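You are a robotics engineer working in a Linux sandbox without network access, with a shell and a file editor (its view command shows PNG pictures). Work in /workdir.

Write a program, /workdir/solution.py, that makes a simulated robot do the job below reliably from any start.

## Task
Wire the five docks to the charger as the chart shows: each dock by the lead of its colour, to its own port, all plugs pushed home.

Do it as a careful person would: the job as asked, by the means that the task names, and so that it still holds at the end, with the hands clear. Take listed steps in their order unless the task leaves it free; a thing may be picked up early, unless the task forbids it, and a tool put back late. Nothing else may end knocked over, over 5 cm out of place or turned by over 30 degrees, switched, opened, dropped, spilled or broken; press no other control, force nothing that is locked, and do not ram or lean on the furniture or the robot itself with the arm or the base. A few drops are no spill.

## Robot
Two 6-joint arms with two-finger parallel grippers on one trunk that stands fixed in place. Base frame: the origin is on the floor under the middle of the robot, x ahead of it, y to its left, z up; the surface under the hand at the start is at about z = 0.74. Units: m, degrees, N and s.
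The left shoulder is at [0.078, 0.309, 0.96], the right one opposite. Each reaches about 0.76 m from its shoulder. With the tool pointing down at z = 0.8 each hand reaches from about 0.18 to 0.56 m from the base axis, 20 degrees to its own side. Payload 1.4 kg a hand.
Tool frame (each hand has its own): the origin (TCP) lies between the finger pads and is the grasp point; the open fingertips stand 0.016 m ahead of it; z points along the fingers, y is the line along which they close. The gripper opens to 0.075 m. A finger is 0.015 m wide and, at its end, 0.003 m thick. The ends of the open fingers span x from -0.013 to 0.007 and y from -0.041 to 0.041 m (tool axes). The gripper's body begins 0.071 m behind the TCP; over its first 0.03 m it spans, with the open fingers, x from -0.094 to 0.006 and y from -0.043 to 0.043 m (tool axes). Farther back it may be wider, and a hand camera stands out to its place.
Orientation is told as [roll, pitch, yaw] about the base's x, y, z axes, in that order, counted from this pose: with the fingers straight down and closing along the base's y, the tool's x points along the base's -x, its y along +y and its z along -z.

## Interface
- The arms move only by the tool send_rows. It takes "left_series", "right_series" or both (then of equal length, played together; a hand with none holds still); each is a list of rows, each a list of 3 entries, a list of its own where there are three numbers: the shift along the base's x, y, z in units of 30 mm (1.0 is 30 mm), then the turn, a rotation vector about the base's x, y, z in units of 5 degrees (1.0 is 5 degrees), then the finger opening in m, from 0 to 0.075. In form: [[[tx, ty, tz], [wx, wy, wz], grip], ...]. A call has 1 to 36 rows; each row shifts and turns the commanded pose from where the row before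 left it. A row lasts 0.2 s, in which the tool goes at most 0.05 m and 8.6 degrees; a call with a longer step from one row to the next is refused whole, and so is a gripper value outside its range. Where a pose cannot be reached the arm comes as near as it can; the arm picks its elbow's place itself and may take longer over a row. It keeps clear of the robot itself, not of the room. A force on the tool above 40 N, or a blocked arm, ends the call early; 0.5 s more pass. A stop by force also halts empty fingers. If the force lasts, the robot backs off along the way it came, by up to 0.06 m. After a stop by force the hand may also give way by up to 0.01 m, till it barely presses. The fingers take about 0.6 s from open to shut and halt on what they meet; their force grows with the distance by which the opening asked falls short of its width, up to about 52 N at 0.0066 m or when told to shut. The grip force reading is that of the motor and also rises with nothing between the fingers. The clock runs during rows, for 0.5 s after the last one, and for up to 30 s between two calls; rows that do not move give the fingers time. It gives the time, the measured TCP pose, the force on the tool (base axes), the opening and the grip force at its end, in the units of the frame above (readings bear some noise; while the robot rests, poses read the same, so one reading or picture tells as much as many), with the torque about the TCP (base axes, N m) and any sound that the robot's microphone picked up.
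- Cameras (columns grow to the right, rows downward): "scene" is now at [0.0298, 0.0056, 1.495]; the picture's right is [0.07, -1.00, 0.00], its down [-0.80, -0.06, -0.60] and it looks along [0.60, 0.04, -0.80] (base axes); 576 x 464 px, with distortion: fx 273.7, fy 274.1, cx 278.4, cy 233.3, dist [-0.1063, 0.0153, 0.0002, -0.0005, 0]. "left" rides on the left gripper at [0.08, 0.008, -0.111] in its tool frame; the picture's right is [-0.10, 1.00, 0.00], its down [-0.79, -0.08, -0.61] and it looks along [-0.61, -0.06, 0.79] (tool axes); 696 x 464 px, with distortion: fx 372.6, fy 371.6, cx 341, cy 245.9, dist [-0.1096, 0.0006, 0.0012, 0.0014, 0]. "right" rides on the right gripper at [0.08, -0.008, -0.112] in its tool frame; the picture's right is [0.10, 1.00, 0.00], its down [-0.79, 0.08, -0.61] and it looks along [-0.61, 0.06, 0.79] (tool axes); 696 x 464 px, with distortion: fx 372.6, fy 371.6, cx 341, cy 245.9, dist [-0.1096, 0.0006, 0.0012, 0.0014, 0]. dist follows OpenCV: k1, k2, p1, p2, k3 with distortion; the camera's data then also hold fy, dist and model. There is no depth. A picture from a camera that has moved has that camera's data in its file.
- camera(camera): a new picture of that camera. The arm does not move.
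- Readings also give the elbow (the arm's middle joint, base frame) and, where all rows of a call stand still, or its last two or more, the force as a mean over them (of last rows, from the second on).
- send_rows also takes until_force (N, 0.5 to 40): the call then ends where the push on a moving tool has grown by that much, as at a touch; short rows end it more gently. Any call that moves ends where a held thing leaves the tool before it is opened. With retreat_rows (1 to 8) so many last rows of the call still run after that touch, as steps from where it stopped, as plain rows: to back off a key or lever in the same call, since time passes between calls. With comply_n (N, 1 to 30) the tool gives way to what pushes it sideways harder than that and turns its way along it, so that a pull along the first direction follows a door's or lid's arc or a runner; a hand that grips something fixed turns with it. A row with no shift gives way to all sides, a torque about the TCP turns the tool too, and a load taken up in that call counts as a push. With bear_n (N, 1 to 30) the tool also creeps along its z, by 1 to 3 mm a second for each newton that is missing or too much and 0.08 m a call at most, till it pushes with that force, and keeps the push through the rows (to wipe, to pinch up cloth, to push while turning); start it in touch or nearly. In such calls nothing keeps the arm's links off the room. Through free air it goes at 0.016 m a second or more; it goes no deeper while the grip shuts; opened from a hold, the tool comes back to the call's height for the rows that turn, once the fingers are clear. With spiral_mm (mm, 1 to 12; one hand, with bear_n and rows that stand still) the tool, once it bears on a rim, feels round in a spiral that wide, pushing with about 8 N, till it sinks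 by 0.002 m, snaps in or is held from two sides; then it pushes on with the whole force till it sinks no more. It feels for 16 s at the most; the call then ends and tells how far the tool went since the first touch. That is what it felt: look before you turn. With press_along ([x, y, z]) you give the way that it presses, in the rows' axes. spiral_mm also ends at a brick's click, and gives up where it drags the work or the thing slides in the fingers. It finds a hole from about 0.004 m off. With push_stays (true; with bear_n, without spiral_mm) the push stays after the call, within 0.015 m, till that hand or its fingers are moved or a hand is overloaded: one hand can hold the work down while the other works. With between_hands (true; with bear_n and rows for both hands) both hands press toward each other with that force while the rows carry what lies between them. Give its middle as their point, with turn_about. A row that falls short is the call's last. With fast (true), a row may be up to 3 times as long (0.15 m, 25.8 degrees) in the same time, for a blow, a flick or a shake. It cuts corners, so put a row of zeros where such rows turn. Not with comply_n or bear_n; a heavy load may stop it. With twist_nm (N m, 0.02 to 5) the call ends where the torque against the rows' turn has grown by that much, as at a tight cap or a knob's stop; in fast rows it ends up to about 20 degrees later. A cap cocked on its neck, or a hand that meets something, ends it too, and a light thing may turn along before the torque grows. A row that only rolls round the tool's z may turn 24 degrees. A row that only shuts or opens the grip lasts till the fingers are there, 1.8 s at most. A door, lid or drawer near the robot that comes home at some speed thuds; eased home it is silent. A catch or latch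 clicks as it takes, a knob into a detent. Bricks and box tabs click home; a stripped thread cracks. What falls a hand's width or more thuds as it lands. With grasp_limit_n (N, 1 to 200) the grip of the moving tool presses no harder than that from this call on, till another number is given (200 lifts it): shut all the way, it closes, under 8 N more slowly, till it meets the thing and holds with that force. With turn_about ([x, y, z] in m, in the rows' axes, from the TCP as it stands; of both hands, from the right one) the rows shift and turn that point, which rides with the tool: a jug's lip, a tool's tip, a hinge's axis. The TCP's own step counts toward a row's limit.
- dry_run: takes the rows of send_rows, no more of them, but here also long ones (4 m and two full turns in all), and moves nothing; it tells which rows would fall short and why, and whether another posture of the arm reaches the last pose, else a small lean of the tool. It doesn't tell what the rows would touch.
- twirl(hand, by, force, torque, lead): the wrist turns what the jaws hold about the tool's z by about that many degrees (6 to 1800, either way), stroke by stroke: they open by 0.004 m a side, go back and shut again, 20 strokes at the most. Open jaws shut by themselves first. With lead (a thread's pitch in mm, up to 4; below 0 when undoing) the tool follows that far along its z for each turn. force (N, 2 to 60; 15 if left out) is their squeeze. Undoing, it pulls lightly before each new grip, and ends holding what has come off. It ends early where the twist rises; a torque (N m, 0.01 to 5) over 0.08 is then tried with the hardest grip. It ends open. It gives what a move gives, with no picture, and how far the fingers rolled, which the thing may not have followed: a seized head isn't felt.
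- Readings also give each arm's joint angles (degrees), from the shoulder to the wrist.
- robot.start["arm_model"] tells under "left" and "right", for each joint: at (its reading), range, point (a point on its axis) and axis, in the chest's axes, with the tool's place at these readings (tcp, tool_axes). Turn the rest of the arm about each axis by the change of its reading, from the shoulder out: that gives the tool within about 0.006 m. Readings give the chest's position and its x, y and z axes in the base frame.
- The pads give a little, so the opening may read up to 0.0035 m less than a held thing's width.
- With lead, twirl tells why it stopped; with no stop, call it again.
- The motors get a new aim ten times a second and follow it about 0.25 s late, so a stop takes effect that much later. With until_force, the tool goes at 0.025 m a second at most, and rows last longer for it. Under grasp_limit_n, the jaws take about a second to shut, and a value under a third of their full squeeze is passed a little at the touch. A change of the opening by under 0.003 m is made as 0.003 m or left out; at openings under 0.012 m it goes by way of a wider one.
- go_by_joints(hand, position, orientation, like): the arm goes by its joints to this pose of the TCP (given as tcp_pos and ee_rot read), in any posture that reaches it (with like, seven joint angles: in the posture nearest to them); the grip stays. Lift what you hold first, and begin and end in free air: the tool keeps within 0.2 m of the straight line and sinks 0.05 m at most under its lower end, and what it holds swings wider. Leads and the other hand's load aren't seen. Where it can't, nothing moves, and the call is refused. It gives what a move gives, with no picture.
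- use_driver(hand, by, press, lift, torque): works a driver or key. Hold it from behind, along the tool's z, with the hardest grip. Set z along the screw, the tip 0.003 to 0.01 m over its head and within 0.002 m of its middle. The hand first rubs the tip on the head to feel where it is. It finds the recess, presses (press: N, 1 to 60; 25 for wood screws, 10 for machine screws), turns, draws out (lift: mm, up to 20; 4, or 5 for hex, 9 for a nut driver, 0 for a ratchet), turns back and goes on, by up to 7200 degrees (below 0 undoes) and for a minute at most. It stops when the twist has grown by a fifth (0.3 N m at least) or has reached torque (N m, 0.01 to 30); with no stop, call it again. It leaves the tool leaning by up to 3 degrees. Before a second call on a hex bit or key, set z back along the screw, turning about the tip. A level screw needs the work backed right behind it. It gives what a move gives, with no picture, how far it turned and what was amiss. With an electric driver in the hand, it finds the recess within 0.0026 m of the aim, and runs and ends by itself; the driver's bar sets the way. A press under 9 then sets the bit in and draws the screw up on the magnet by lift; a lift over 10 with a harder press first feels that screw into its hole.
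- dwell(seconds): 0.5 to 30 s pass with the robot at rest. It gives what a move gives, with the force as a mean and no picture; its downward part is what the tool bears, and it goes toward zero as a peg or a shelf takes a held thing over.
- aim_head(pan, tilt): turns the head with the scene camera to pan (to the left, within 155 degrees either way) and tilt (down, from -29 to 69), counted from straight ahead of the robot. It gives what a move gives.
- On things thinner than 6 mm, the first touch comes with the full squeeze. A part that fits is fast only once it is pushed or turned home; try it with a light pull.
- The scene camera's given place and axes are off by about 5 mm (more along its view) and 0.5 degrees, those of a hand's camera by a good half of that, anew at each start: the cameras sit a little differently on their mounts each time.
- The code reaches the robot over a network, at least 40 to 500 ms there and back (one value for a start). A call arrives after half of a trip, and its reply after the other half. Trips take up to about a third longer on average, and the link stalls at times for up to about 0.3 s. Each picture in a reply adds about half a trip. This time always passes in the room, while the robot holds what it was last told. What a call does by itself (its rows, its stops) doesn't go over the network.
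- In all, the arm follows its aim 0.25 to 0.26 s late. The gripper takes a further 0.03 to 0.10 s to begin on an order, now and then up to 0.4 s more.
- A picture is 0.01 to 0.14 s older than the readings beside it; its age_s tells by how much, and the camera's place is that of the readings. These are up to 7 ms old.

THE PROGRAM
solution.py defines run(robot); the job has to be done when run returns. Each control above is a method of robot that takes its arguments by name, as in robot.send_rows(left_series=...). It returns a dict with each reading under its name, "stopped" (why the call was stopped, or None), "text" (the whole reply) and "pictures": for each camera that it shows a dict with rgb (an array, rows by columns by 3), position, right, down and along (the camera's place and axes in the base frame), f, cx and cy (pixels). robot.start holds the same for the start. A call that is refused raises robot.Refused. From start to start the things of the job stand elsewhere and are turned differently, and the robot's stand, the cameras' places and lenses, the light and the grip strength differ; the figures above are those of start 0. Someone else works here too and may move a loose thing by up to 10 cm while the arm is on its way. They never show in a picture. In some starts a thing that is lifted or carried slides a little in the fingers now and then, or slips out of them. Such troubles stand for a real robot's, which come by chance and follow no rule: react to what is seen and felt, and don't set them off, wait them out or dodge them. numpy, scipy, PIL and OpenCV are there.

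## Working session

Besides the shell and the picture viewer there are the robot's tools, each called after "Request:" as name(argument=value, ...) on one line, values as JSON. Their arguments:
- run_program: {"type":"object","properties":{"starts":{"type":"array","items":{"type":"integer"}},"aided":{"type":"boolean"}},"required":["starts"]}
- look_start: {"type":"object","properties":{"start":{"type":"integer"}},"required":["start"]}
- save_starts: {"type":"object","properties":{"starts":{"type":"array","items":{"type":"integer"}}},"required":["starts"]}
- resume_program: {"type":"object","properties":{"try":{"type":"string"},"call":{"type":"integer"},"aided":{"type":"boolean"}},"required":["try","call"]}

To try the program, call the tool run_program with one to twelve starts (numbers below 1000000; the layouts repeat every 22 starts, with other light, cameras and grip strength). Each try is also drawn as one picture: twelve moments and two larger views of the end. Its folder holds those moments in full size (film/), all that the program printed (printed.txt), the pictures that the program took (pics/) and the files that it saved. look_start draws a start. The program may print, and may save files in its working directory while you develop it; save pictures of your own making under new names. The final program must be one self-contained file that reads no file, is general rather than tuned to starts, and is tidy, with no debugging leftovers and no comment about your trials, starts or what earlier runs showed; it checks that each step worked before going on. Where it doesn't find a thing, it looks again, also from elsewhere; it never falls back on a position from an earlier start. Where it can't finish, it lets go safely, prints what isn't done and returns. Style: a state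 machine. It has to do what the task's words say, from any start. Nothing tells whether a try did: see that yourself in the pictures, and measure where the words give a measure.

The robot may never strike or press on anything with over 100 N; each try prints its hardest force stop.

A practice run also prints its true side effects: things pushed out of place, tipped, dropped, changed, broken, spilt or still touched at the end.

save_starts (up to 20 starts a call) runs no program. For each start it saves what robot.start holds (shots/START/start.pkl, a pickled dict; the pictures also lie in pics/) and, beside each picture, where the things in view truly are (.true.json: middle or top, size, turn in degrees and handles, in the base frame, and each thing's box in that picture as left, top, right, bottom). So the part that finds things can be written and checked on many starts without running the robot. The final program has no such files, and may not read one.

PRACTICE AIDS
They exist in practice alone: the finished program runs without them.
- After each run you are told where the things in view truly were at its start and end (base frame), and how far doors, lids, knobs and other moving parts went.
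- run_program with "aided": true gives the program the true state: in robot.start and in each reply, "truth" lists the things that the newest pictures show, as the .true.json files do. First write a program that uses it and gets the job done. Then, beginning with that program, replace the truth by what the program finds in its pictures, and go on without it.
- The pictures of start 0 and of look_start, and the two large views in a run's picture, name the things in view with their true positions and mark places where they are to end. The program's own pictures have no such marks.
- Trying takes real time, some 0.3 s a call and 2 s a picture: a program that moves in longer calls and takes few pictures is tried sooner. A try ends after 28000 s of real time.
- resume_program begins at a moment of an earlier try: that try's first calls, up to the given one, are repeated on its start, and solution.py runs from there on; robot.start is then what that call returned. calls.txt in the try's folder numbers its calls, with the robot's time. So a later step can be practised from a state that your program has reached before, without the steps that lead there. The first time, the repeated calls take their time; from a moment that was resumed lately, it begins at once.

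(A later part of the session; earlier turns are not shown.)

```bash
cd /workdir; cat src/p3_head.py src/p4_hand.py
```

```text
# ----------------------------------------------------------------------------
# The things of the job, and what the head camera tells about them.
# ----------------------------------------------------------------------------

COUNT = 5
SOCKET_HEIGHT = TABLE + 0.034
DOCK = np.array([0.09, 0.074, 0.056])           # depth, width, height
CHARGER = np.array([0.09, 0.195, 0.06])
PORT_PITCH = 0.036
CHART_LEAN = 28 * DEG
TINT_AXES = np.array([[0.707, -0.707, 0], [0.408, 0.408, -0.816]], np.float32)
HEADER_TINT = np.array([-0.35, -0.17])
PALETTE = {"red": (130, 36, 30), "pink": (120, 70, 88), "yellow": (158, 130, 25),
           "green": (40, 105, 52), "blue": (28, 55, 112)}

CELL = 0.002
MAP = np.stack(np.meshgrid(np.arange(0.16, 0.8, CELL), np.arange(-0.75, 0.75, CELL), [0.0],
                           indexing="ij"), -1)[:, :, 0]


def blur(image, sigma):
    return cv2.GaussianBlur(image.astype(np.float32), (0, 0), sigma)


def disc(radius):
    return cv2.getStructuringElement(cv2.MORPH_ELLIPSE, (2 * radius + 1,) * 2)


def tint(rgb):
    """Colour without its brightness, as a point in the plane; grey is at the origin."""
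    return np.log(np.asarray(rgb, np.float32) + 6) @ TINT_AXES.T


def colour_name(hue):
    return max(PALETTE, key=lambda name: hue @ tint(PALETTE[name]) - length(tint(PALETTE[name])) ** 2 / 2)


def along(hue, colour, spread):
    """How much of a colour each tint holds; zero where its hue is another."""
    share = hue @ colour / (colour @ colour)
    return share * (share * length(colour) > length(hue) * np.cos(spread))


def peaks(score, floor, spacing, most):
    """Indices of the highest local maxima, each at least a spacing from the others."""
    score, found = score.copy(), []
    while len(found) < most and score.max() > floor:
        at = np.array(np.unravel_index(score.argmax(), score.shape))
        found.append(at)
        low, high = np.maximum(at - spacing, 0), at + spacing + 1
        score[low[0]:high[0], low[1]:high[1]] = -np.inf
    return found


def table_tint(*views):
    """The tint and the brightness of the table's top."""
    middle = MAP[60:180:4, 200:550:4] + EZ * TABLE
    colours = np.vstack([view.sample(view.rgb, middle)[view.sees(middle)] for view in views])
    return np.median(tint(colours), 0), np.median(colours.sum(1))


def window_mean(image, xs, ys):
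    """Mean of a table map over a window given in metres from each cell."""
    (x0, x1), (y0, y1) = np.round(np.array([xs, ys]) / CELL).astype(int)
    mean = cv2.blur(image.astype(np.float32), (y1 - y0 + 1, x1 - x0 + 1), anchor=(0, 0))
    return ndimage.shift(mean, (-x0, -y0), order=0)


def find_fixtures(view):
    """Middles of the front foot edges of the charger and the docks, and the docks' white."""
    ground, bright = table_tint(view)
    top = view.sample(view.rgb, MAP + EZ * TABLE)
    hue, light = tint(blur(top, 1)) - ground, top.sum(-1) / bright
    plain = (length(hue) < 0.09) & (light > 0.4)
    dark = (light < 0.45) & (length(hue) < 0.45) & (light > 0)
    white = (hue[..., 1] > 0.08) & (length(hue - [0.08, 0.2]) < 0.2) & (light > 0.45)

    half = CHARGER[1] / 2
    score = (window_mean(dark, (0.002, 0.03), (-half, half))
             + window_mean(dark, (0.05, 0.08), (-half, half))
             - window_mean(dark, (-0.03, -0.002), (-half, half))
             - window_mean(dark, (0.002, 0.03), (half, half + 0.02)) / 2
             - window_mean(dark, (0.002, 0.03), (-half - 0.02, -half)) / 2)
    score[window_mean(plain, (-0.1, -0.02), (-half, half)) < 0.4] = 0
    found = peaks(score, 1.0, 1, 1)
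    if not found:
        raise Setback("no charger in view")
    charger = MAP[tuple(found[0])] + EZ * TABLE

    half = DOCK[1] / 2
    score = (window_mean(white, (0.002, 0.02), (-half, half))
             + window_mean(white, (-0.018, -0.004), (-0.008, 0.008)) / 2
             - window_mean(white, (-0.02, -0.002), (0.016, half)) / 2
             - window_mean(white, (-0.02, -0.002), (-half, -0.016)) / 2
             - window_mean(white, (-0.06, -0.03), (-half, half)))
    score[window_mean(plain, (-0.1, -0.03), (-half, half)) < 0.4] = 0
    score[MAP[..., 0] > charger[0] + CHARGER[0] / 2] = 0
    found = peaks(score, 1.05, np.array([40, 35]), COUNT)
    if len(found) < COUNT:
        raise Setback(f"only {len(found)} docks in view")
    docks = np.array(sorted((MAP[tuple(at)] + EZ * TABLE for at in found), key=lambda p: -p[1]))
    return charger, docks, np.median([tint(top[i + 3:i + 25, j - 12:j + 13]) for i, j in found], (0, 1, 2))


def blobs(mask, least):
    """Pixel lists (column, row) of the mask's parts, the largest first."""
    count, labels, stats, _ = cv2.connectedComponentsWithStats(mask.astype(np.uint8))
    order = sorted(range(1, count), key=lambda k: -stats[k, cv2.CC_STAT_AREA])
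    return [np.argwhere(labels == k)[:, ::-1] for k in order if stats[k, cv2.CC_STAT_AREA] >= least]


def chart_boards(view, white):
    """Head-on pictures of what lies under each bar of the chart header's colour."""
    header = along(tint(blur(view.rgb, 1.0)) - white, HEADER_TINT, 17 * DEG) > 0.3
    header = cv2.morphologyEx(header.astype(np.uint8), cv2.MORPH_CLOSE, disc(4))
    for bar in blobs(cv2.morphologyEx(header, cv2.MORPH_OPEN, disc(2)), 400):
        corners = cv2.boxPoints(cv2.minAreaRect(bar))
        corners = corners[np.argsort(corners[:, 0])]
        left, right = view.on_plane(corners.reshape(2, 2, 2).mean(1), 2, TABLE + 0.25)
        across = right - left
        down = np.cross(across, EZ) * np.sin(CHART_LEAN) - EZ * length(across) * np.cos(CHART_LEAN)
        s, t = np.meshgrid(np.linspace(-0.05, 1.05, 440), np.linspace(0, 1.1, 440))
        yield view.sample(view.rgb, left + s[..., None] * across + t[..., None] * down, cv2.INTER_CUBIC)


def dark_strokes(grey, radius):
    paper = cv2.morphologyEx(grey, cv2.MORPH_CLOSE, disc(radius))
    return (paper - grey) / (paper + 20)


def light_strokes(grey, radius):
    return cv2.morphologyEx(np.log(grey + 25), cv2.MORPH_TOPHAT, disc(radius))


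def chart_rows(board, white):
    """For each row of the chart its swatch's tint and the ink of its name and its number."""
    hue = tint(blur(board, 1.5)) - white
    patches = blobs(cv2.morphologyEx((length(hue) > 0.22).astype(np.uint8), cv2.MORPH_OPEN, disc(6)), 350)
    patches = [p for p in patches if len(p) < 1600]
    columns = [[q for q in patches if abs(q[:, 0].mean() - p[:, 0].mean()) < 10] for p in patches]
    column = sorted(max(columns, key=len, default=[]), key=lambda p: p[:, 1].mean())[:COUNT]
    if len(column) < COUNT:
        return None
    middles = np.array([p[:, 1].mean() for p in column])
    pitch = np.median(np.diff(middles))
    even = np.arange(COUNT) * pitch + np.median(middles - np.arange(COUNT) * pitch)
    if abs(even - middles).max() > pitch / 5:
        return None
    ink = dark_strokes(board.mean(-1).astype(np.float32), 6)
    rows = []
    for patch, middle in zip(column, even):
        def band(share):
            return ink[int(middle - share * pitch):int(middle + share * pitch) + 1]
        rows.append((np.median(hue[patch[:, 1], patch[:, 0]], 0),
                     band(0.33)[:, 26:patch[:, 0].min() - 8], band(0.42)[:, 345:400]))
    return rows


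def glyph(ink, size, trim=(0, 0)):
    """Writing cut to its outline and brought to one size, with unit contrast."""
    spans = []
    for profile in (np.sort(ink, 0)[-4:].mean(0), ink.mean(1) if size[0] > size[1] else ink.max(1)):
        inked = np.nonzero(profile >= 0.6 * profile.min() + 0.4 * profile.max())[0]
        spans.append(np.array([inked[0] - 0.5, inked[-1] + 0.5]))
    xs, ys = spans[0] + np.array(trim) * np.ptp(spans[0]), spans[1]
    grid = np.meshgrid(*(np.linspace(*(s + np.ptp(s) * np.array([-2, 2]) / n), n, dtype=np.float32)
                         for s, n in zip((xs, ys), size)))
    image = blur(cv2.remap(ink, *grid, cv2.INTER_LINEAR), 1.2)
    image -= image.mean(1, keepdims=True) if size[0] > size[1] else image.mean()
    return image.ravel() / (length(image.ravel()) + 1e-9)


def likeness(written, labels, size):
    """How well each piece of writing matches each label, allowing for a loose cut."""
    cuts = list(itertools.product(np.linspace(-2, 2, 5) / size[0], repeat=2))
    ours = np.array([[glyph(ink, size, cut) for cut in cuts] for ink in written])
    return (ours @ np.array([glyph(ink, size) for ink in labels]).T).max(1)


def best_match(scores):
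    """The one-to-one match with the highest score, and its lead over the next best."""
    orders = np.array(list(itertools.permutations(range(len(scores)))))
    totals = scores[np.arange(len(scores)), orders].sum(1)
    second, first = np.argsort(totals)[-2:]
    return orders[first], totals[first] - totals[second]


# ----------------------------------------------------------------------------
# What the hand cameras tell: sockets, the arms' true geometry, and plugs.
# ----------------------------------------------------------------------------

FINE = 0.0004
FINGERTIP = np.array([0.0052, 0, 0.0156])
OPEN_TIPS = FINGERTIP + np.outer([-1, 1], EY) * (OPEN / 2 + 0.0019)


def face_grid(centre, half_width, below, above):
    """Points on an upright face around a centre, in the order of a head-on picture."""
    ys = np.arange(round(half_width / FINE), -round(half_width / FINE) - 1, -1) * FINE
    zs = np.arange(round(above / FINE), -round(below / FINE) - 1, -1) * FINE
    return centre + ys[None, :, None] * EY + zs[:, None, None] * EZ


def top_of(score, grid):
    """The point of a grid where a score peaks, between its cells, and that score."""
    i, j = np.array(np.unravel_index(score[1:-1, 1:-1].argmax(), np.array(score.shape) - 2)) + 1
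    point = grid[i, j].copy()
    for low, high, step in ((score[i - 1, j], score[i + 1, j], grid[i + 1, j] - point),
                            (score[i, j - 1], score[i, j + 1], grid[i, j + 1] - point)):
        point += step * np.clip((high - low) / max(4 * score[i, j] - 2 * (low + high), 1e-9), -1, 1)
    return point, score[i, j]


class Socket:
    """A dock's socket or one of the charger's ports, with the writing above it."""

    def __init__(self, point, in_dock):
        self.first_guess, self.point, self.in_dock = point, point.copy(), in_dock
        self.sightings = []

    def ink(self, view, grid):
        grey = view.sample(view.rgb.mean(-1).astype(np.float32), grid, cv2.INTER_CUBIC).clip(0)
        return (dark_strokes if self.in_dock else light_strokes)(blur(grey, 0.7), 7)

    def find(self, view, reach):
        """The socket's pixel in a view, sought within a reach of where it should be."""
        grid = face_grid(self.point, reach + 0.012, reach + 0.012, reach + 0.012)
        grid, rim = (grid[::2, ::2], 15) if self.in_dock else (grid, 30)
        if self.in_dock:
            grey = blur(view.sample(view.rgb.max(-1).astype(np.float32), grid), 0.7)
            y, z = np.meshgrid(*[np.arange(-12, 13) * 2 * FINE] * 2)
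            ring = (abs(np.hypot(y / 0.0085, z / 0.0062) - 1) < 0.1).astype(np.uint8)
            score = 1 - blur(grey, 2.2) / (cv2.erode(grey, ring) + 1e-3) - 40 / (cv2.erode(grey, ring) + 40) / 2
        else:
            y, z = np.meshgrid(np.arange(-24, 25) * FINE, np.arange(-15, 16) * FINE)
            outline = np.exp(-(np.maximum(abs(y) - 0.0068, abs(z) - 0.0032) / 0.0008) ** 2)
            ink = np.pad(self.ink(view, grid), ((15, 15), (24, 24)))
            score = cv2.matchTemplate(ink, outline.astype(np.float32), cv2.TM_CCOEFF_NORMED)
        inner = np.s_[rim:-rim, rim:-rim]
        point, best = top_of(score[inner], grid[inner])
        if best < (0.25 if self.in_dock else 0.75) or not view.sees(point, 12):
            return None
        if self.in_dock:
            grid = face_grid(point, 0.008, 0.006, 0.006)
            grey = view.sample(view.rgb.max(-1).astype(np.float32), grid)
            weight = (grey.min() * 0.35 + np.median(grey) * 0.65 - grey).clip(0)
            point = np.average(grid.reshape(-1, 3), 0, weight.ravel() + 1e-9)
        return view.project(point)

    def face_points(self, centre, rim=0.0):
        half = DOCK[1] / 2 - 0.003 if self.in_dock else PORT_PITCH / 2
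        return face_grid(centre, half + rim, 0.008 + rim, 0.024 + rim)

    def learn_face(self):
        """Averages the sightings from nearest ahead into a head-on picture of the face."""
        def slant(sighting):
            ray = self.point - sighting[1].origin
            return length(ray) ** 2 / ray[0]
        inks = [self.ink(view, self.face_points(view.on_plane(uv, 0, self.point[0])))
                for _, view, uv in sorted(self.sightings, key=slant)[:3]]
        self.face = np.median(inks, 0)
        self.label = self.face[12:42] if self.in_dock else self.face[2:42, 25:-25]


class Survey:
    """Fits the arms' models, the head's mount and the sockets' places to all sightings."""

    def __init__(self, arms, head, charger, docks):
        self.arms, self.head = arms, head
        self.feet = head.project(np.vstack([docks, charger]))
        lift = EZ * (SOCKET_HEIGHT - TABLE)
        self.docks = [Socket(foot + lift, True) for foot in docks]
        self.ports = [Socket(charger + lift + EY * PORT_PITCH * (COUNT // 2 - k), False) for k in range(COUNT)]
        self.sockets = self.docks + self.ports
        self.mount, self.tips = np.zeros(6), {}

    def place_head(self, view, mount=None):
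        mount = self.mount if mount is None else mount
        view.origin, view.axes = view.told[0] + view.told[1] @ mount[3:], view.told[1] @ spin(mount[:3])
        return view

    def fit(self):
        groups = []
        for arm in self.arms:
            seen = [(k, view, uv) for k, socket in enumerate(self.sockets)
                    for owner, view, uv in socket.sightings if owner is arm]
            if seen:
                index, views, uv = zip(*seen)
                q = np.array([view.q for view in views])
                same = np.array([[a is b for a in views] for b in views], float)
                count = same.sum(1, keepdims=True)
                shared = np.eye(len(q)) - same / count * (1 - 1 / np.sqrt(1 + count * 9))
                groups.append((arm, views[0], list(index), np.array(uv), q, np.array([v.slack for v in views]),
                               arm.linkage.weight_torque(q), arm.linkage.forward(q)[0].mean(0), shared / 0.4))

        def unpack(x):
            return x[:6] * np.repeat([0.8 * DEG, 0.006], 3), x[6:36].reshape(-1, 3) / 1000, \
                MODEL_PRIOR + x[36:].reshape(len(groups), -1) * MODEL_DOUBT

        def misfit(x):
            mount, points, models = unpack(x)
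            feet = points[[*range(COUNT), COUNT + COUNT // 2]] - EZ * (SOCKET_HEIGHT - TABLE)
            errors = [x[:6], x[36:], (points[:, 2] - SOCKET_HEIGHT) / 0.0003,
                      (np.diff(points[COUNT:], axis=0) + EY * PORT_PITCH) / 0.0001,
                      (self.place_head(self.head, mount).project(feet) - self.feet) / 0.8]
            for (arm, lens, index, uv, q, slack, load, told, weight), model in zip(groups, models):
                tcp, axes = arm.true_pose(q, slack, model, load)
                errors.append((tcp.mean(0) - told) / 0.005)
                origin, axes = arm.camera_pose(tcp, axes, model)
                off = weight @ (lens.pixels(apply(np.swapaxes(axes, 1, 2), points[index] - origin)) - uv)
                if arm in self.tips:
                    origin, axes = arm.camera_in_tool(model)
                    off = np.vstack([off, lens.pixels((OPEN_TIPS - origin) @ axes) - self.tips[arm]])
                errors.append(off / (1 + (off / 4) ** 2) ** 0.25)
            return np.concatenate([e.ravel() for e in errors])

        start = np.r_[np.zeros(6), np.ravel([s.point for s in self.sockets]) * 1000,
                      np.ravel([(group[0].model - MODEL_PRIOR) / MODEL_DOUBT for group in groups])]
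        result = least_squares(misfit, start, method="lm", ftol=1e-4, max_nfev=1500)
        self.mount, points, models = unpack(result.x)
        self.place_head(self.head)
        for group, model in zip(groups, models):
            group[0].model = model
        for socket, point in zip(self.sockets, points):
            socket.point = point
            for arm, view, _ in socket.sightings:
                arm.place(view)
        return result.cost

    def find_fingertips(self, arm, views):
        """Notes where the open fingers end: they alone are dark in all the views."""
        grey = np.percentile([view.rgb.mean(-1) for view in views], 85, axis=0)
        tips = []
        for corner in views[0].project(views[0].tool[0] + OPEN_TIPS @ views[0].tool[1].T).astype(int) - 22:
            patch = grey[corner[1]:corner[1] + 45, corner[0]:corner[0] + 45]
            for finger in blobs(patch < np.percentile(patch, [5, 80]).mean(), 100)[:1]:
                end = finger[:, 1].min()
                if end > 0 and finger[:, 1].max() == 44:
                    tips.append(corner + [finger[finger[:, 1] <= end + 2, 0].mean(), end])
        if len(tips) == 2:
            self.tips[arm] = np.array(tips)

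    def sight(self, arm, view, sockets, reach):
        """Notes those of the sockets that the view shows clear of the fingers."""
        found = 0
        for socket in sockets:
            ray = socket.point - view.origin
            face = socket.face_points(socket.point)[::10, ::10]
            if (view.sees(face, 5).all() and length(ray) < min(0.36, 1.7 * ray[0])
                    and not behind_fingers(view, face).any()):
                uv = socket.find(view, reach)
                if uv is not None:
                    socket.sightings.append((arm, view, uv))
                    found += 1
        return found


def face_shift(view, sockets, hidden):
    """How far the faces round some sockets show from where the arm's model has them."""
    rim, total, strength = 0.008, 0, 0
    n = round(rim / FINE)
    for socket in sockets:
        grid = socket.face_points(socket.point, rim)
        clear = (view.sample(hidden, grid) < 0.1) & view.sees(grid, 2) & ~behind_fingers(view, grid, 0.002)
        clear = cv2.erode(clear.astype(np.uint8), disc(3)).astype(np.float32)
        ink, face = socket.ink(view, grid) * clear, socket.face.astype(np.float32)
        face = face - blur(face, 8)
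        total = total + cv2.matchTemplate(ink, face, cv2.TM_CCORR)
        strength = strength + np.array([(ink[n:-n, n:-n] ** 2).sum(), ((face * clear[n:-n, n:-n]) ** 2).sum()])
    return top_of(total / (np.sqrt(strength.prod()) + 1e-6), face_grid(np.zeros(3), rim, rim, rim))


def behind_fingers(view, points, margin=0.004):
    """Whether the hand may hide these points from its own camera."""
    tcp, axes = view.tool
    eye, rays = (view.origin - tcp) @ axes, (points - view.origin) @ axes
    x, y, z = np.moveaxis(eye + rays * (eye[0] / np.maximum(-rays[..., :1], 1e-6)), -1, 0)
    side = abs(y) - view.width / 2
    return (z < -0.06) | ((z < 0.016 + margin) & (side > -margin) & (side < margin + 0.004 + 0.4 * (0.016 - z)))
```

```bash
cd /workdir; cat src/p5_plug.py src/p6_plan.py
```

```text
# ----------------------------------------------------------------------------
# Plugs: found roughly from the head, then fitted to their outline in a hand's view.
# ----------------------------------------------------------------------------

BODY, THICK = 0.027, 0.011
NOSE = BODY / 2 + 0.01                          # from the body's middle to the metal tip's end
WIDTH = {"flat": 0.017, "small": 0.013}
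FELT = {"flat": 0.016, "small": 0.012, "on its side": 0.01}     # the opening that reads in a grip
LYING = TABLE + THICK / 2
SIGNS = np.array(list(itertools.product((-1, 1), repeat=3)))
RING = np.stack([np.zeros(8), np.cos(np.arange(8) * np.pi / 4), np.sin(np.arange(8) * np.pi / 4)], -1)
BOOT = np.vstack([RING * 0.0036 - EX * x for x in (BODY / 2, BODY / 2 + 0.0085)])
CORD = np.vstack([RING * 0.003 - EX * (BODY / 2 + 0.008), RING * 0.0045 - EX * 0.04 - EZ * 0.002])


class Eye:
    """Tells the leads' colours in one camera, given how it shows the docks and the table."""

    def __init__(self, white, ground, colours):
        self.white, self.ground, self.colours = white, ground - white, np.array(colours)

    def shares(self, rgb):
        """For each lead, how much of its colour each pixel has."""
        hue, colours = tint(rgb) - self.white - self.ground, self.colours - self.ground
        lean = hue @ colours.T / length(colours)
        return ((lean / length(colours)) * (lean == lean.max(-1, keepdims=True))
                * (lean > length(hue)[..., None] * np.cos(30 * DEG)))

    def masks(self, view):
        """For each lead, the pixels that show it."""
        masks = (self.shares(blur(view.rgb, 0.6)) > 0.42).astype(np.uint8)
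        return cv2.morphologyEx(cv2.morphologyEx(masks, cv2.MORPH_OPEN, disc(1)), cv2.MORPH_CLOSE, disc(1))

    def cover(self, view, lead):
        """How much of each pixel the lead covers; not a number where another lead may hide it."""
        masks = self.masks(view)
        mask, others = masks[..., lead], np.delete(masks, lead, -1).max(-1)
        colour = np.exp(self.colours[lead] @ TINT_AXES)
        chroma = blur(view.rgb, 0.6) @ ((colour - colour.mean()) / np.exp(self.white @ TINT_AXES)).astype(np.float32)
        low, high = cv2.erode(chroma, disc(3)), cv2.dilate(chroma, disc(3))
        edge = (chroma - low) / (high - low + 1e-3)
        cover = np.maximum(cv2.erode(mask, disc(2)), edge * cv2.dilate(mask, disc(1)))
        return np.where(cv2.dilate(cv2.morphologyEx(others, cv2.MORPH_OPEN, disc(2)), disc(2)), np.nan, cover)


class Plug:
    """A plug's place; its own x points to its tip."""

    def __init__(self, centre, yaw, width, tilt=0.0, roll=0.0):
        self.centre, self.width = np.array(centre, float), width
        self.yaw, self.tilt, self.roll = wrap(yaw), tilt, roll

    @property
    def axes(self):
        return turn(2, self.yaw) @ turn(0, self.roll) @ turn(1, -self.tilt)

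    @property
    def kind(self):
        return "flat" if self.width > 0.014 else "small"

    @property
    def tip(self):
        return self.centre + self.axes[:, 0] * NOSE

    @property
    def rear(self):
        return self.centre - self.axes[:, 0] * BODY / 2

    def outline(self, view, pixels, corners):
        """How far inside the outline of a convex part each pixel is, from 0 to 1."""
        uv = view.project(self.centre + corners @ self.axes.T)
        hull = uv[cv2.convexHull(uv.astype(np.float32), returnPoints=False)[:, 0]]
        out = (np.roll(hull, -1, 0) - hull)[:, ::-1] * [1, -1]
        out /= length(out)[:, None] + 1e-9
        return np.clip(0.5 - (pixels @ out.T - (hull * out).sum(1)).max(1) / 3, 0, 1)

    def misfit(self, view, pixels, cover, glare=False):
        """Difference between a lead's cover of some pixels and this plug's outline.

        With glare, the top face need not show the lead's colour.
        """
        half = np.array([BODY, self.width, THICK]) / 2
        body = (SIGNS[:, None] * (half - 0.0007 * (1 - np.eye(3)))).reshape(-1, 3)
        least = solid = np.maximum(self.outline(view, pixels, body), self.outline(view, pixels, BOOT))
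        most = np.maximum(solid, self.outline(view, pixels, CORD))
        if (view.origin - self.centre) @ self.axes[:, 0] > half[0]:
            metal = SIGNS * [0.005, half[1] - 0.002, 0.0028] + EX * (NOSE - 0.005)
            least = least * (1 - self.outline(view, pixels, metal))
        if glare:
            top = self.outline(view, pixels, SIGNS * [half[0], half[1] + 0.002, 0.004] + EZ * (half[2] + 0.003))
            least, most = self.outline(view, pixels, body) * (1 - top), np.maximum(most, top)
        return cover - np.clip(cover, least, most), least


def window(view, cover, point, radius):
    """Every other pixel round a point, and the cover there."""
    r = radius * view.lens[0, 0] / max((point - view.origin) @ view.axes[:, 2], 0.08)
    rows, columns = np.indices(cover.shape)
    pixels = np.stack([columns, rows], -1)[((rows + columns) % 2 == 0) & ~np.isnan(cover)]
    pixels = pixels[length(pixels - view.project(point)) < r]
    return pixels.astype(float), cover[pixels[:, 1], pixels[:, 0]]


def fit_plug(view, cover, guess, doubt, glare=False):
    """Refines a plug in a view; doubt: of its x, y, z, yaw, width and tilt about its front edge.

    Glare goes with a view from behind, where colour outside the outline is mostly the cord.
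    Gives the plug and the share of its outline that the picture contradicts.
    """
    pixels = window(view, cover, guess.centre, 0.028)

    def plug(x):
        x = (x - 1) * doubt
        new = Plug(guess.centre, guess.yaw + x[3], guess.width + x[4], guess.tilt + x[5], guess.roll)
        new.centre += guess.axes @ (x[:3] - EZ * np.sin(x[5]) * BODY / 2)
        return new

    def misfit(x):
        errors = plug(x).misfit(view, *pixels, glare)[0]
        return np.r_[errors / np.hypot(1, glare * errors.clip(0) / 0.4), x - 1]

    rises = np.arange(-2.25, 2.3, 0.5) if doubt[2] else [0.0]
    tilts = [0, -1, -2, -3] if doubt[5] else [0]
    start = min((np.array([0, 0, z, 0, 0, tilt]) + 1 for z in rises for tilt in tilts), key=lambda x: length(misfit(x)))
    best = plug(least_squares(misfit, start, diff_step=1e-3, max_nfev=25, xtol=1e-3).x)
    errors, inside = best.misfit(view, *pixels, glare)
    return best, ((errors ** 2 * np.where(errors < 0, 1, 0.25)).sum() + 5) / (inside.sum() + 5)


class Hold:
    """How a plug sits in a hand: where its rear face is, and the tool's pitch that makes it level."""

    RISES = np.arange(-0.009, 0.013, 0.0002)

    def __init__(self, plug, tool):
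        tcp, axes = tool
        self.rear, self.width = (plug.rear - tcp) @ axes * [1, 0, 1], plug.width
        self.pitch = self.first_pitch = np.arccos(-axes[2, 2]) - plug.tilt
        self.evidence = np.zeros((2, len(self.RISES)))

    def plug(self, tool, pitch=None):
        tcp, axes = tool
        own = axes @ tool_axes(0, self.pitch if pitch is None else pitch).T
        yaw, roll, dip = Rotation.from_matrix(own).as_euler("ZXY")
        return Plug(tcp + axes @ self.rear + own[:, 0] * BODY / 2, yaw, self.width, -dip, roll)

    def front_edge(self, view, eye, lead):
        """For each rise of the plug's front edge: does its colour end there, and how sharply."""
        plug = self.plug(view.tool, self.first_pitch)
        across = np.linspace(-0.27, 0.27, 13)[:, None] * plug.width
        edge = EX * (BODY / 2 - 0.001) + EZ * (THICK / 2 + self.RISES[:, None, None]) + EY * across
        strip = view.sample(view.rgb, plug.centre + edge @ plug.axes.T, cv2.INTER_CUBIC).mean(1)
        rgb = ndimage.gaussian_filter1d(strip / np.exp(eye.white @ TINT_AXES), 1.0, axis=0)
        hue, (u, v) = tint(rgb + 8), eye.colours[lead] / length(eye.colours[lead])
        noise = 0.02 + 1 / (abs(rgb).mean(1) + 2)
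        coloured = ((hue @ [u, v] - abs(hue @ [v, -u]) / 2 - noise) / 0.05).clip(0, 1)
        sharp = length(np.gradient(np.sqrt(rgb.clip(0) + 10), axis=0))
        return ndimage.convolve1d(coloured, np.sign(np.arange(-12, 13)) / 12, mode="nearest"), sharp / (sharp + 0.3)

    def refit(self, view, eye, lead):
        """Takes in one more picture from the hand; gives the share of the outline that it contradicts."""
        tcp, axes = view.tool
        plug, error = fit_plug(view, eye.cover(view, lead), self.plug(view.tool), [0, .001, .003, 0, .0003, 0], glare=True)
        self.rear = (plug.rear - tcp) @ axes
        ends, sharp = self.front_edge(view, eye, lead)
        jump = (self.RISES - np.sin(self.first_pitch - self.pitch) * BODY) / (0.005 if self.evidence.any() else 0.014)
        self.evidence = 0.6 * self.evidence + [ends - jump ** 2, sharp]
        near = np.exp(-((self.RISES - self.RISES[self.evidence[0].argmax()]) / 0.0015) ** 2 / 2)
        self.pitch = self.first_pitch - np.arcsin(self.RISES[(self.evidence[1] * near).argmax()] / BODY)
        return error


def table_grid(near, reach):
    """Points a millimetre apart, at the height of a lying plug's middle."""
    steps = np.arange(-reach, reach, 0.001)
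    return np.stack(np.meshgrid(near[0] + steps, near[1] + steps, [LYING], indexing="ij"), -1)[:, :, 0]


def plugs_in_view(view, cover, near, reach):
    """The plugs of one lead that lie on the table within a reach of a place."""
    grid = table_grid(near, reach)
    flat = view.sample(cover, grid)
    hidden = np.isnan(flat)
    flat[hidden] = (blur(np.nan_to_num(flat), 4) / (blur(~hidden, 4) + 1e-3))[hidden] > 0.4
    body = cv2.morphologyEx(flat, cv2.MORPH_OPEN, disc(5))
    found = []
    for at in peaks(blur(flat, 5) * cv2.dilate(cv2.erode(flat, disc(5)), disc(2)), 0.5, 22, 3):
        close = length(grid - grid[tuple(at)]) < 0.022
        centre = np.average(grid[close], 0, body[close] + 1e-9)
        pixels = window(view, cover, centre, 0.032)
        guesses = [Plug(centre, yaw, 0.015) for yaw in np.arange(0, 360, 15) * DEG]
        errors = np.array([(guess.misfit(view, *pixels)[0] ** 2).sum() for guess in guesses])
        ends = (errors.argmin(), (errors.argmin() + 12) % 24)
        plug, error = min((fit_plug(view, cover, guesses[k], [.005, .005, 0, 15 * DEG, .002, 0]) for k in ends),
                          key=lambda fit: fit[1])
        if error < 0.25 and 0.009 < plug.width < 0.02:
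            found.append(plug)
    return found


class Surroundings:
    """How other leads lie round a plug, as a hand sees it from above."""

    def __init__(self, view, masks, lead, plug):
        grid = table_grid(plug.centre, 0.11)
        own = view.sample(masks[..., lead].copy(), grid)
        others = view.sample(np.delete(masks, lead, -1).max(-1), grid)
        x, y, _ = np.moveaxis((grid - plug.centre) @ plug.axes, -1, 0)
        beside = abs(y) - plug.width / 2
        self.covered = others[(beside < -0.002) & (x > -0.02) & (x < BODY / 2)].sum() > 12
        self.flanked = others[(beside < 0.011) & (x > -0.016) & (x < 0.01)].sum() > 12
        labels = cv2.connectedComponents(own)[1]
        joined = np.isin(labels, labels[(beside < 0) & (abs(x) < BODY / 2) & (own > 0)])
        near, beyond = (cv2.dilate(part.astype(np.uint8), disc(10)) for part in (joined, own & ~joined))
        self.pinned = (near & beyond & others)[np.hypot(x, y) < 0.1].sum() > 12


def cord_pieces(view, masks, lead, near):
    """Straight pieces of a lead's cord round a place, each with its distance from any other lead or plug."""
    grid = table_grid(near, 0.16) - EZ * 0.003
    own = view.sample(masks[..., lead].copy(), grid)
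    others = view.sample(np.delete(masks, lead, -1).max(-1), grid) | cv2.morphologyEx(own, cv2.MORPH_OPEN, disc(4))
    clear = cv2.distanceTransform(1 - others, cv2.DIST_L2, 3) * 0.001
    points = grid[own > 0]
    for point, free in zip(points[::25], clear[own > 0][::25]):
        piece = points[length(points - point) < 0.014]
        if len(piece) > 40 and free > 0.005:
            _, spread, directions = np.linalg.svd(piece - piece.mean(0), full_matrices=False)
            if spread[1] < 0.27 * spread[0]:
                yield Plug(piece.mean(0), bearing(directions[0]), 0.007), free


class Tabletop:
    """The head's view of the table: its extent, where the leads run and their loose plugs."""

    def __init__(self, view, eye, hiding):
        free = np.ones(view.rgb.shape[:2], np.uint8)
        for low, high in hiding:
            corners = view.project((low + high) / 2 + SIGNS * (high - low) / 2)
            cv2.fillConvexPoly(free, cv2.convexHull(corners.round().astype(np.int32)), 0)
        points = MAP + EZ * LYING
        top, free = view.sample(view.rgb, points, cv2.INTER_CUBIC), view.sample(free, points, cv2.INTER_NEAREST)
        plain = (length(tint(blur(top, 1.5)) - eye.white - eye.ground) < 0.08) & (top.sum(-1) > 120)
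        plain = cv2.morphologyEx(plain.astype(np.uint8), cv2.MORPH_CLOSE, disc(5))
        surface = np.zeros_like(plain)
        parts = blobs(cv2.morphologyEx(plain, cv2.MORPH_OPEN, disc(8)), 1)
        if not parts:
            raise Setback("no table in view")
        cv2.fillConvexPoly(surface, cv2.convexHull(parts[0].astype(np.int32)), 1)
        self.inland = cv2.distanceTransform(np.pad(surface, 1), cv2.DIST_L2, 3)[1:-1, 1:-1] * CELL
        self.shares = ((eye.shares(top) - 0.15) / 0.85).clip(0, 1) * (surface * free)[..., None]
        self.plugs = [self.find_plugs(share) for share in np.moveaxis(self.shares, -1, 0)]

    def cord(self, lead):
        """Points of the table where a lead shows."""
        parts = blobs(self.shares[..., lead] > 0.2, 25)
        return np.vstack([np.empty((0, 3))] + [MAP[part[:, 1], part[:, 0]] + EZ * LYING for part in parts])

    def hazard(self, points, lead):
        """A cost for being near the table's edge or near another lead."""
        cells = ((points - MAP[0, 0])[..., :2] / CELL).round().astype(int).clip(0, np.array(MAP.shape[:2]) - 1)
        cells = tuple(np.moveaxis(cells, -1, 0))
        others = np.delete(self.shares, lead, -1).max(-1) < 0.3
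        clear = cv2.distanceTransform(others.astype(np.uint8), cv2.DIST_L2, 3)[cells] * CELL
        return 8 * (0.025 - clear).clip(0) + 20 * (0.055 - self.inland[cells]).clip(0)

    @staticmethod
    def find_plugs(share):
        found = []
        for at in peaks(blur(share, 2.2), 0.6, 14, 3):
            centre = MAP[tuple(at)]
            for _ in range(3):
                weight = share * (length(MAP - centre) < 0.017)
                centre = np.average(MAP.reshape(-1, 3), 0, weight.ravel())
            near = length(MAP - centre) < 0.05
            offsets, weight = MAP[near] - centre, share[near]
            yaws = np.arange(0, 360, 5) * DEG
            x, y, _ = np.moveaxis(offsets @ turn(2, yaws), -1, 0)
            body = (abs(x) < BODY / 2 + 0.002) & (abs(y) < 0.008)
            tail = (x < -BODY / 2) & (x > -0.035) & (abs(y) < 0.005)
            best = ((body + tail * 1.0 - (x > BODY / 2 + 0.003)) @ weight).argmax()
            width = weight @ ((abs(x[best]) < 0.01) & (abs(y[best]) < 0.016)) * CELL ** 2 / 0.02
            found.append(Plug(centre + EZ * LYING, yaws[best], width))
        return found


# ----------------------------------------------------------------------------
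# Room to move: clearances, routes, grips and places to set a plug down.
# ----------------------------------------------------------------------------

PUSH_PITCH = 43 * DEG                           # keeps the hand off both the table and the socket's face
PITCH_RANGE = np.array([35, 53]) * DEG
PUSH_REACH = 0.38                               # an arm pushes badly farther to the side of its shoulder
HOVER = 0.055
SPREAD = 0.012                                  # how much wider than a thing the fingers open
LEASH = 0.43                                    # how far apart the ends of a cord may be taken
CRUISE = TABLE + 0.085                          # takes the fingers over the cords of seated plugs
STAGES = np.stack(np.meshgrid(np.arange(0.21, 0.62, 0.015), np.arange(-0.72, 0.721, 0.03), [LYING],
                              indexing="ij"), -1)[:, :, 0]
HEADINGS = np.arange(-180, 180, 15) * DEG
FINGER_SECTIONS = [(.002, .012, .003), (-.010, .007, .005), (.002, -.004, .009), (-.020, -.008, .010),
                   (-.002, -.025, .017), (-.035, -.025, .017), (-.005, -.05, .024), (-.035, -.05, .024),
                   (-.06, -.055, .024)]         # tool x, tool z, thickness
PALM = ([(x, y, -.086, .017) for x in (-.079, -.044, -.009) for y in (-.04, -.014, .014, .04)]
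        + [(x, y, z, .007) for x in (-.087, -.001) for y in (-.05, .05) for z in (-.078, -.094)]
        + [(-.044, 0, -.125, .035), (-.044, 0, -.166, .04), (.08, 0, -.111, .022), (.04, 0, -.115, .012)])
TRUNK = np.array([[[-.3, -.48, 0], [.17, .48, .852]], [[-.1, -.06, 0], [.08, .06, 1.6]],
                  [[0, .23, 0], [.135, .38, 1.0]], [[0, -.38, 0], [.135, -.23, 1.0]]])


def hand_spheres(opening):
    fingers = [(x, side * (opening + t) / 2, z, t / 2) for x, z, t in FINGER_SECTIONS for side in (-1, 1)]
    spheres = np.array(fingers + PALM)
    return spheres[:, :3], spheres[:, 3]


def gap(points, radii, boxes):
    """The least distance between any of some spheres (last but one axis) and some boxes."""
    least = np.full(points.shape[:-2], np.inf)
    for low, high in boxes:
        outside = np.maximum(np.maximum(low - points, points - high), 0)
        least = np.minimum(least, (length(outside) - radii).min(-1))
    return least


def box(point, low, high):
    return np.array([point + low, point + high])


def fixture_boxes(charger, docks):
    """Boxes round the charger, the docks, what stands in them and the chart behind."""
    boxes = [box(charger, -CHARGER * [0, .5, 0], CHARGER * [1, .5, 1]),
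             box(charger, [0.02, -0.12, 0], [0.07, 0.12, 0.004]),
             box(charger, [0.075, -0.6, 0], [0.4, 0.6, 0.35])]
    for foot in docks:
        boxes += [box(foot, -DOCK * [0, .5, 0], DOCK * [1, .5, 1]),
                  box(foot, [0.022, -0.025, 0], [0.072, 0.025, 0.27]),
                  box(foot, [-0.02, -0.01, 0], [0, 0.01, 0.009])]
    return boxes


def room(arm, tcp, axes, opening, boxes):
    """Clearance of the hand and forearm at true poses; below zero also where out of reach."""
    tcp, axes = np.broadcast_arrays(tcp[..., None], axes)
    shape, tcp, axes = tcp.shape[:-2], tcp[..., 0].reshape(-1, 3), axes.reshape(-1, 3, 3)
    q, margin = arm.joints_for(tcp, axes)
    result, fine = np.full(len(q), -1.0), margin > 2.5 * DEG
    centres, radii = hand_spheres(opening)
    read_tcp, read_axes, joints, _ = arm.linkage.forward(q[fine])
    hand = tcp[fine, None] + centres @ np.swapaxes(axes[fine], 1, 2)
    forearm = joints[:, None, 3] + np.array([0, .2, .4])[:, None] * (joints[:, None, 2] - joints[:, None, 3])
    own = gap(read_tcp[:, None] + centres @ np.swapaxes(read_axes, 1, 2), radii, TRUNK)
    result[fine] = np.min([gap(hand, radii, boxes), gap(forearm, 0.05, boxes), np.where(own > 0, own + 0.02, -1),
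                           (hand[..., 2] - radii)[:, -len(PALM):].min(1) - TABLE], 0)
    return result.reshape(shape)


def by_joints(arm, poses):
    """Rows through some poses with the joints moving evenly between them."""
    knots = np.array([arm.linkage.inverse(p - arm.model[SHIFT], a)[0] for p, a in poses])
    spans = [max(abs(b - a).max() / (6 * DEG), 1e-6) for a, b in zip(knots, knots[1:])]
    spans = np.r_[0, np.cumsum(np.maximum(spans, length(np.diff([p for p, _ in poses], axis=0)) / 0.03))]
    marks = np.r_[np.linspace(0, spans[-1], int(spans[-1]) + 3)[1:-1], spans[-1] - np.array([.3, .08, 0]) * min(spans[-1] / 2, 1)]
    tcp, axes, _, _ = arm.linkage.forward(np.stack([np.interp(marks, spans, q) for q in knots.T], -1))
    return tcp + arm.model[SHIFT], axes


def route(arm, goal, boxes, anchor=None):
    """Rows to a pose that keep clear of all, and within a cord's length of its anchor."""
    start = arm.pose
    ends = [room(arm, *pose, arm.grip, boxes) for pose in (start, goal)]
    if ends[1] < 0:
        raise Setback(f"the {arm.side} hand has no room where it is to go")
    lifts = [EZ * up - EX * back for up in (0, 0.045, 0.09, 0.16, 0.24) for back in (0, 0.04, 0.09)]
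    ways = sorted(itertools.product(lifts, repeat=2), key=lambda pair: length(pair[0]) + length(pair[1]))
    middle = np.array([0.33, (start[0][1] + goal[0][1]) / 2, 0.96]), tool_axes(0, 0)
    for wanted, detour, (rise, fall) in itertools.product((0.022, 0.008), ([], [middle]), ways):
        poses = [start, (start[0] + rise, start[1]), *detour, (goal[0] + fall, goal[1]), goal]
        for tcp, axes in (arm.sweep(poses, 0.03, 6.5 * DEG), by_joints(arm, poses)):
            way_out, way_in = length(tcp - start[0]), length(tcp - goal[0])
            needed = np.minimum(wanted, np.minimum(ends[0] + way_out / 4, ends[1] + way_in / 4) - 0.003)
            floor = np.minimum(CRUISE, np.minimum(start[0][2] + way_out * 0.6, goal[0][2] + way_in * 0.6)) - 0.004
            leash = np.inf if anchor is None else max(LEASH, length(np.array([start[0], goal[0]]) - anchor).max()) + 0.01
            if ((tcp[:, 2] >= floor).all() and (anchor is None or length(tcp - anchor).max() < leash)
                    and arm.joints_for(tcp, axes)[1].min() > 0.6 * DEG
                    and abs(np.diff(arm.joints_for(tcp, axes)[0], axis=0)).max(initial=0) < 30 * DEG
                    and (room(arm, tcp, axes, arm.grip, boxes) >= needed).all()):
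                return tcp, axes
    raise Setback(f"the {arm.side} hand finds no clear way")


class Grip:
    """A way to hold a lying plug by its sides: from behind or (flipped) from its tip."""

    def __init__(self, arm, pitch, roll=0.0, flipped=False):
        self.arm, self.pitch, self.roll, self.flipped = arm, pitch, roll, flipped
        self.steep = pitch < PITCH_RANGE[0]
        self.can_push = not self.steep and not flipped

    def pose(self, centre, yaw, tilt=0.0):
        """The tool's pose; a steep grip takes the plug's upper part, above any cord beside it."""
        frame = turn(2, yaw) @ turn(1, -tilt) @ turn(2, np.pi * self.flipped)
        axes = frame @ tool_axes(0, self.pitch, self.roll)
        behind, low = 0.007 - 0.005 * self.pitch / PUSH_PITCH, 0.001 if self.steep else 0.003
        return centre - frame @ [behind, 0, low] - axes @ FINGERTIP, axes

    def room(self, centre, yaw, boxes, opening=0.03, tilt=0.0):
        tcp, axes = self.pose(centre, yaw, tilt)
        return np.minimum(*(room(self.arm, tcp + EZ * up, axes, opening, boxes) for up in (0, HOVER)))

    def winding(self, centre, yaw):
        """The hand's yaw, counted on past a half turn as the arm's joints add up to it."""
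        base = bearing(centre - self.arm.linkage.base)
        return base + wrap(yaw + np.pi * self.flipped - base)


class Planner:
    """Chooses grips, and places on the table to set a plug down."""

    def __init__(self, arms, fixtures):
        self.arms, self.fixtures, self.maps = arms, fixtures, {}

    def open_grips(self, plug, boxes):
        """The grips with room at a plug, the plainer ones first; failing those, grips that lean aside."""
        grips = []
        for pitches, rolls in (((43, 38, 48, 0, 15, 28, -12), (0,)), ((0, 15, 28), (-18, 18))):
            for flipped, pitch, roll, arm in itertools.product((False, True), pitches, rolls, self.arms):
                grip = Grip(arm, pitch * DEG, roll * DEG, flipped)
                if grip.room(plug.centre, plug.yaw, boxes, plug.width + SPREAD) > 0.004:
                    grips.append(grip)
            if grips:
                break
        return grips

    def reach(self, grip):
        """At which stages and headings a grip has room."""
        key = grip.arm, grip.pitch, grip.roll
        if key not in self.maps:
            self.maps[key] = np.stack([Grip(*key).room(STAGES, yaw, self.fixtures) for yaw in HEADINGS], -1) > 0.008
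        return np.roll(self.maps[key], len(HEADINGS) // 2 * grip.flipped, -1)

    def pushers(self, home):
        """The arms that can push a plug home there."""
        def fit(arm):
            return min(room(arm, *Grip(arm, pitch).pose(home.centre - EX * back, 0), 0.03, self.fixtures)
                       for pitch in PUSH_PITCH + np.array([-4, 4]) * DEG for back in (0, 0.022))
        near = [arm for arm in self.arms if abs(arm.linkage.base[1] - home.centre[1]) < PUSH_REACH]
        return [arm for arm in near if fit(arm) > 0] or [max(self.arms, key=fit)]

    def readiness(self, home):
        """How surely a plug at each stage and heading can be taken in a grip for pushing it home."""
        return np.max([ndimage.uniform_filter(self.reach(Grip(arm, PUSH_PITCH)) * 1.0, (3, 3, 5),
                                              mode=("constant", "constant", "wrap")) for arm in self.pushers(home)], 0)

    def cheapest(self, grips, plug, anchor, cost, boxes):
        """The grip and the stage with the least cost, given one for each stage and heading; or None.

        A cord that is bent far round from its other end, the anchor, springs back or loops.
        """
        options, chord = [], bearing(plug.centre - anchor)
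        unturned = wrap(plug.yaw - chord) - wrap(bearing(STAGES - anchor) - chord)[..., None]
        for grip in grips:
            turns = grip.winding(STAGES[..., None, :], HEADINGS) - grip.winding(plug.centre, plug.yaw)
            bend = abs(unturned + turns)
            total = cost + 0.04 * abs(turns) + 0.05 * (bend + abs(grip.pitch)) + 3 * (bend - 100 * DEG).clip(0)
            total = np.where(self.reach(grip) & (abs(turns) < 170 * DEG), total, np.inf)
            for at in zip(*np.unravel_index(np.argsort(total, None)[:40], total.shape)):
                if np.isfinite(total[at]) and grip.room(STAGES[at[:2]], HEADINGS[at[2]], boxes) > 0.006:
                    options.append((total[at], grip, Plug(STAGES[at[:2]], HEADINGS[at[2]], plug.width)))
                    break
        return min(options, key=lambda option: option[0])[1:] if options else None
```

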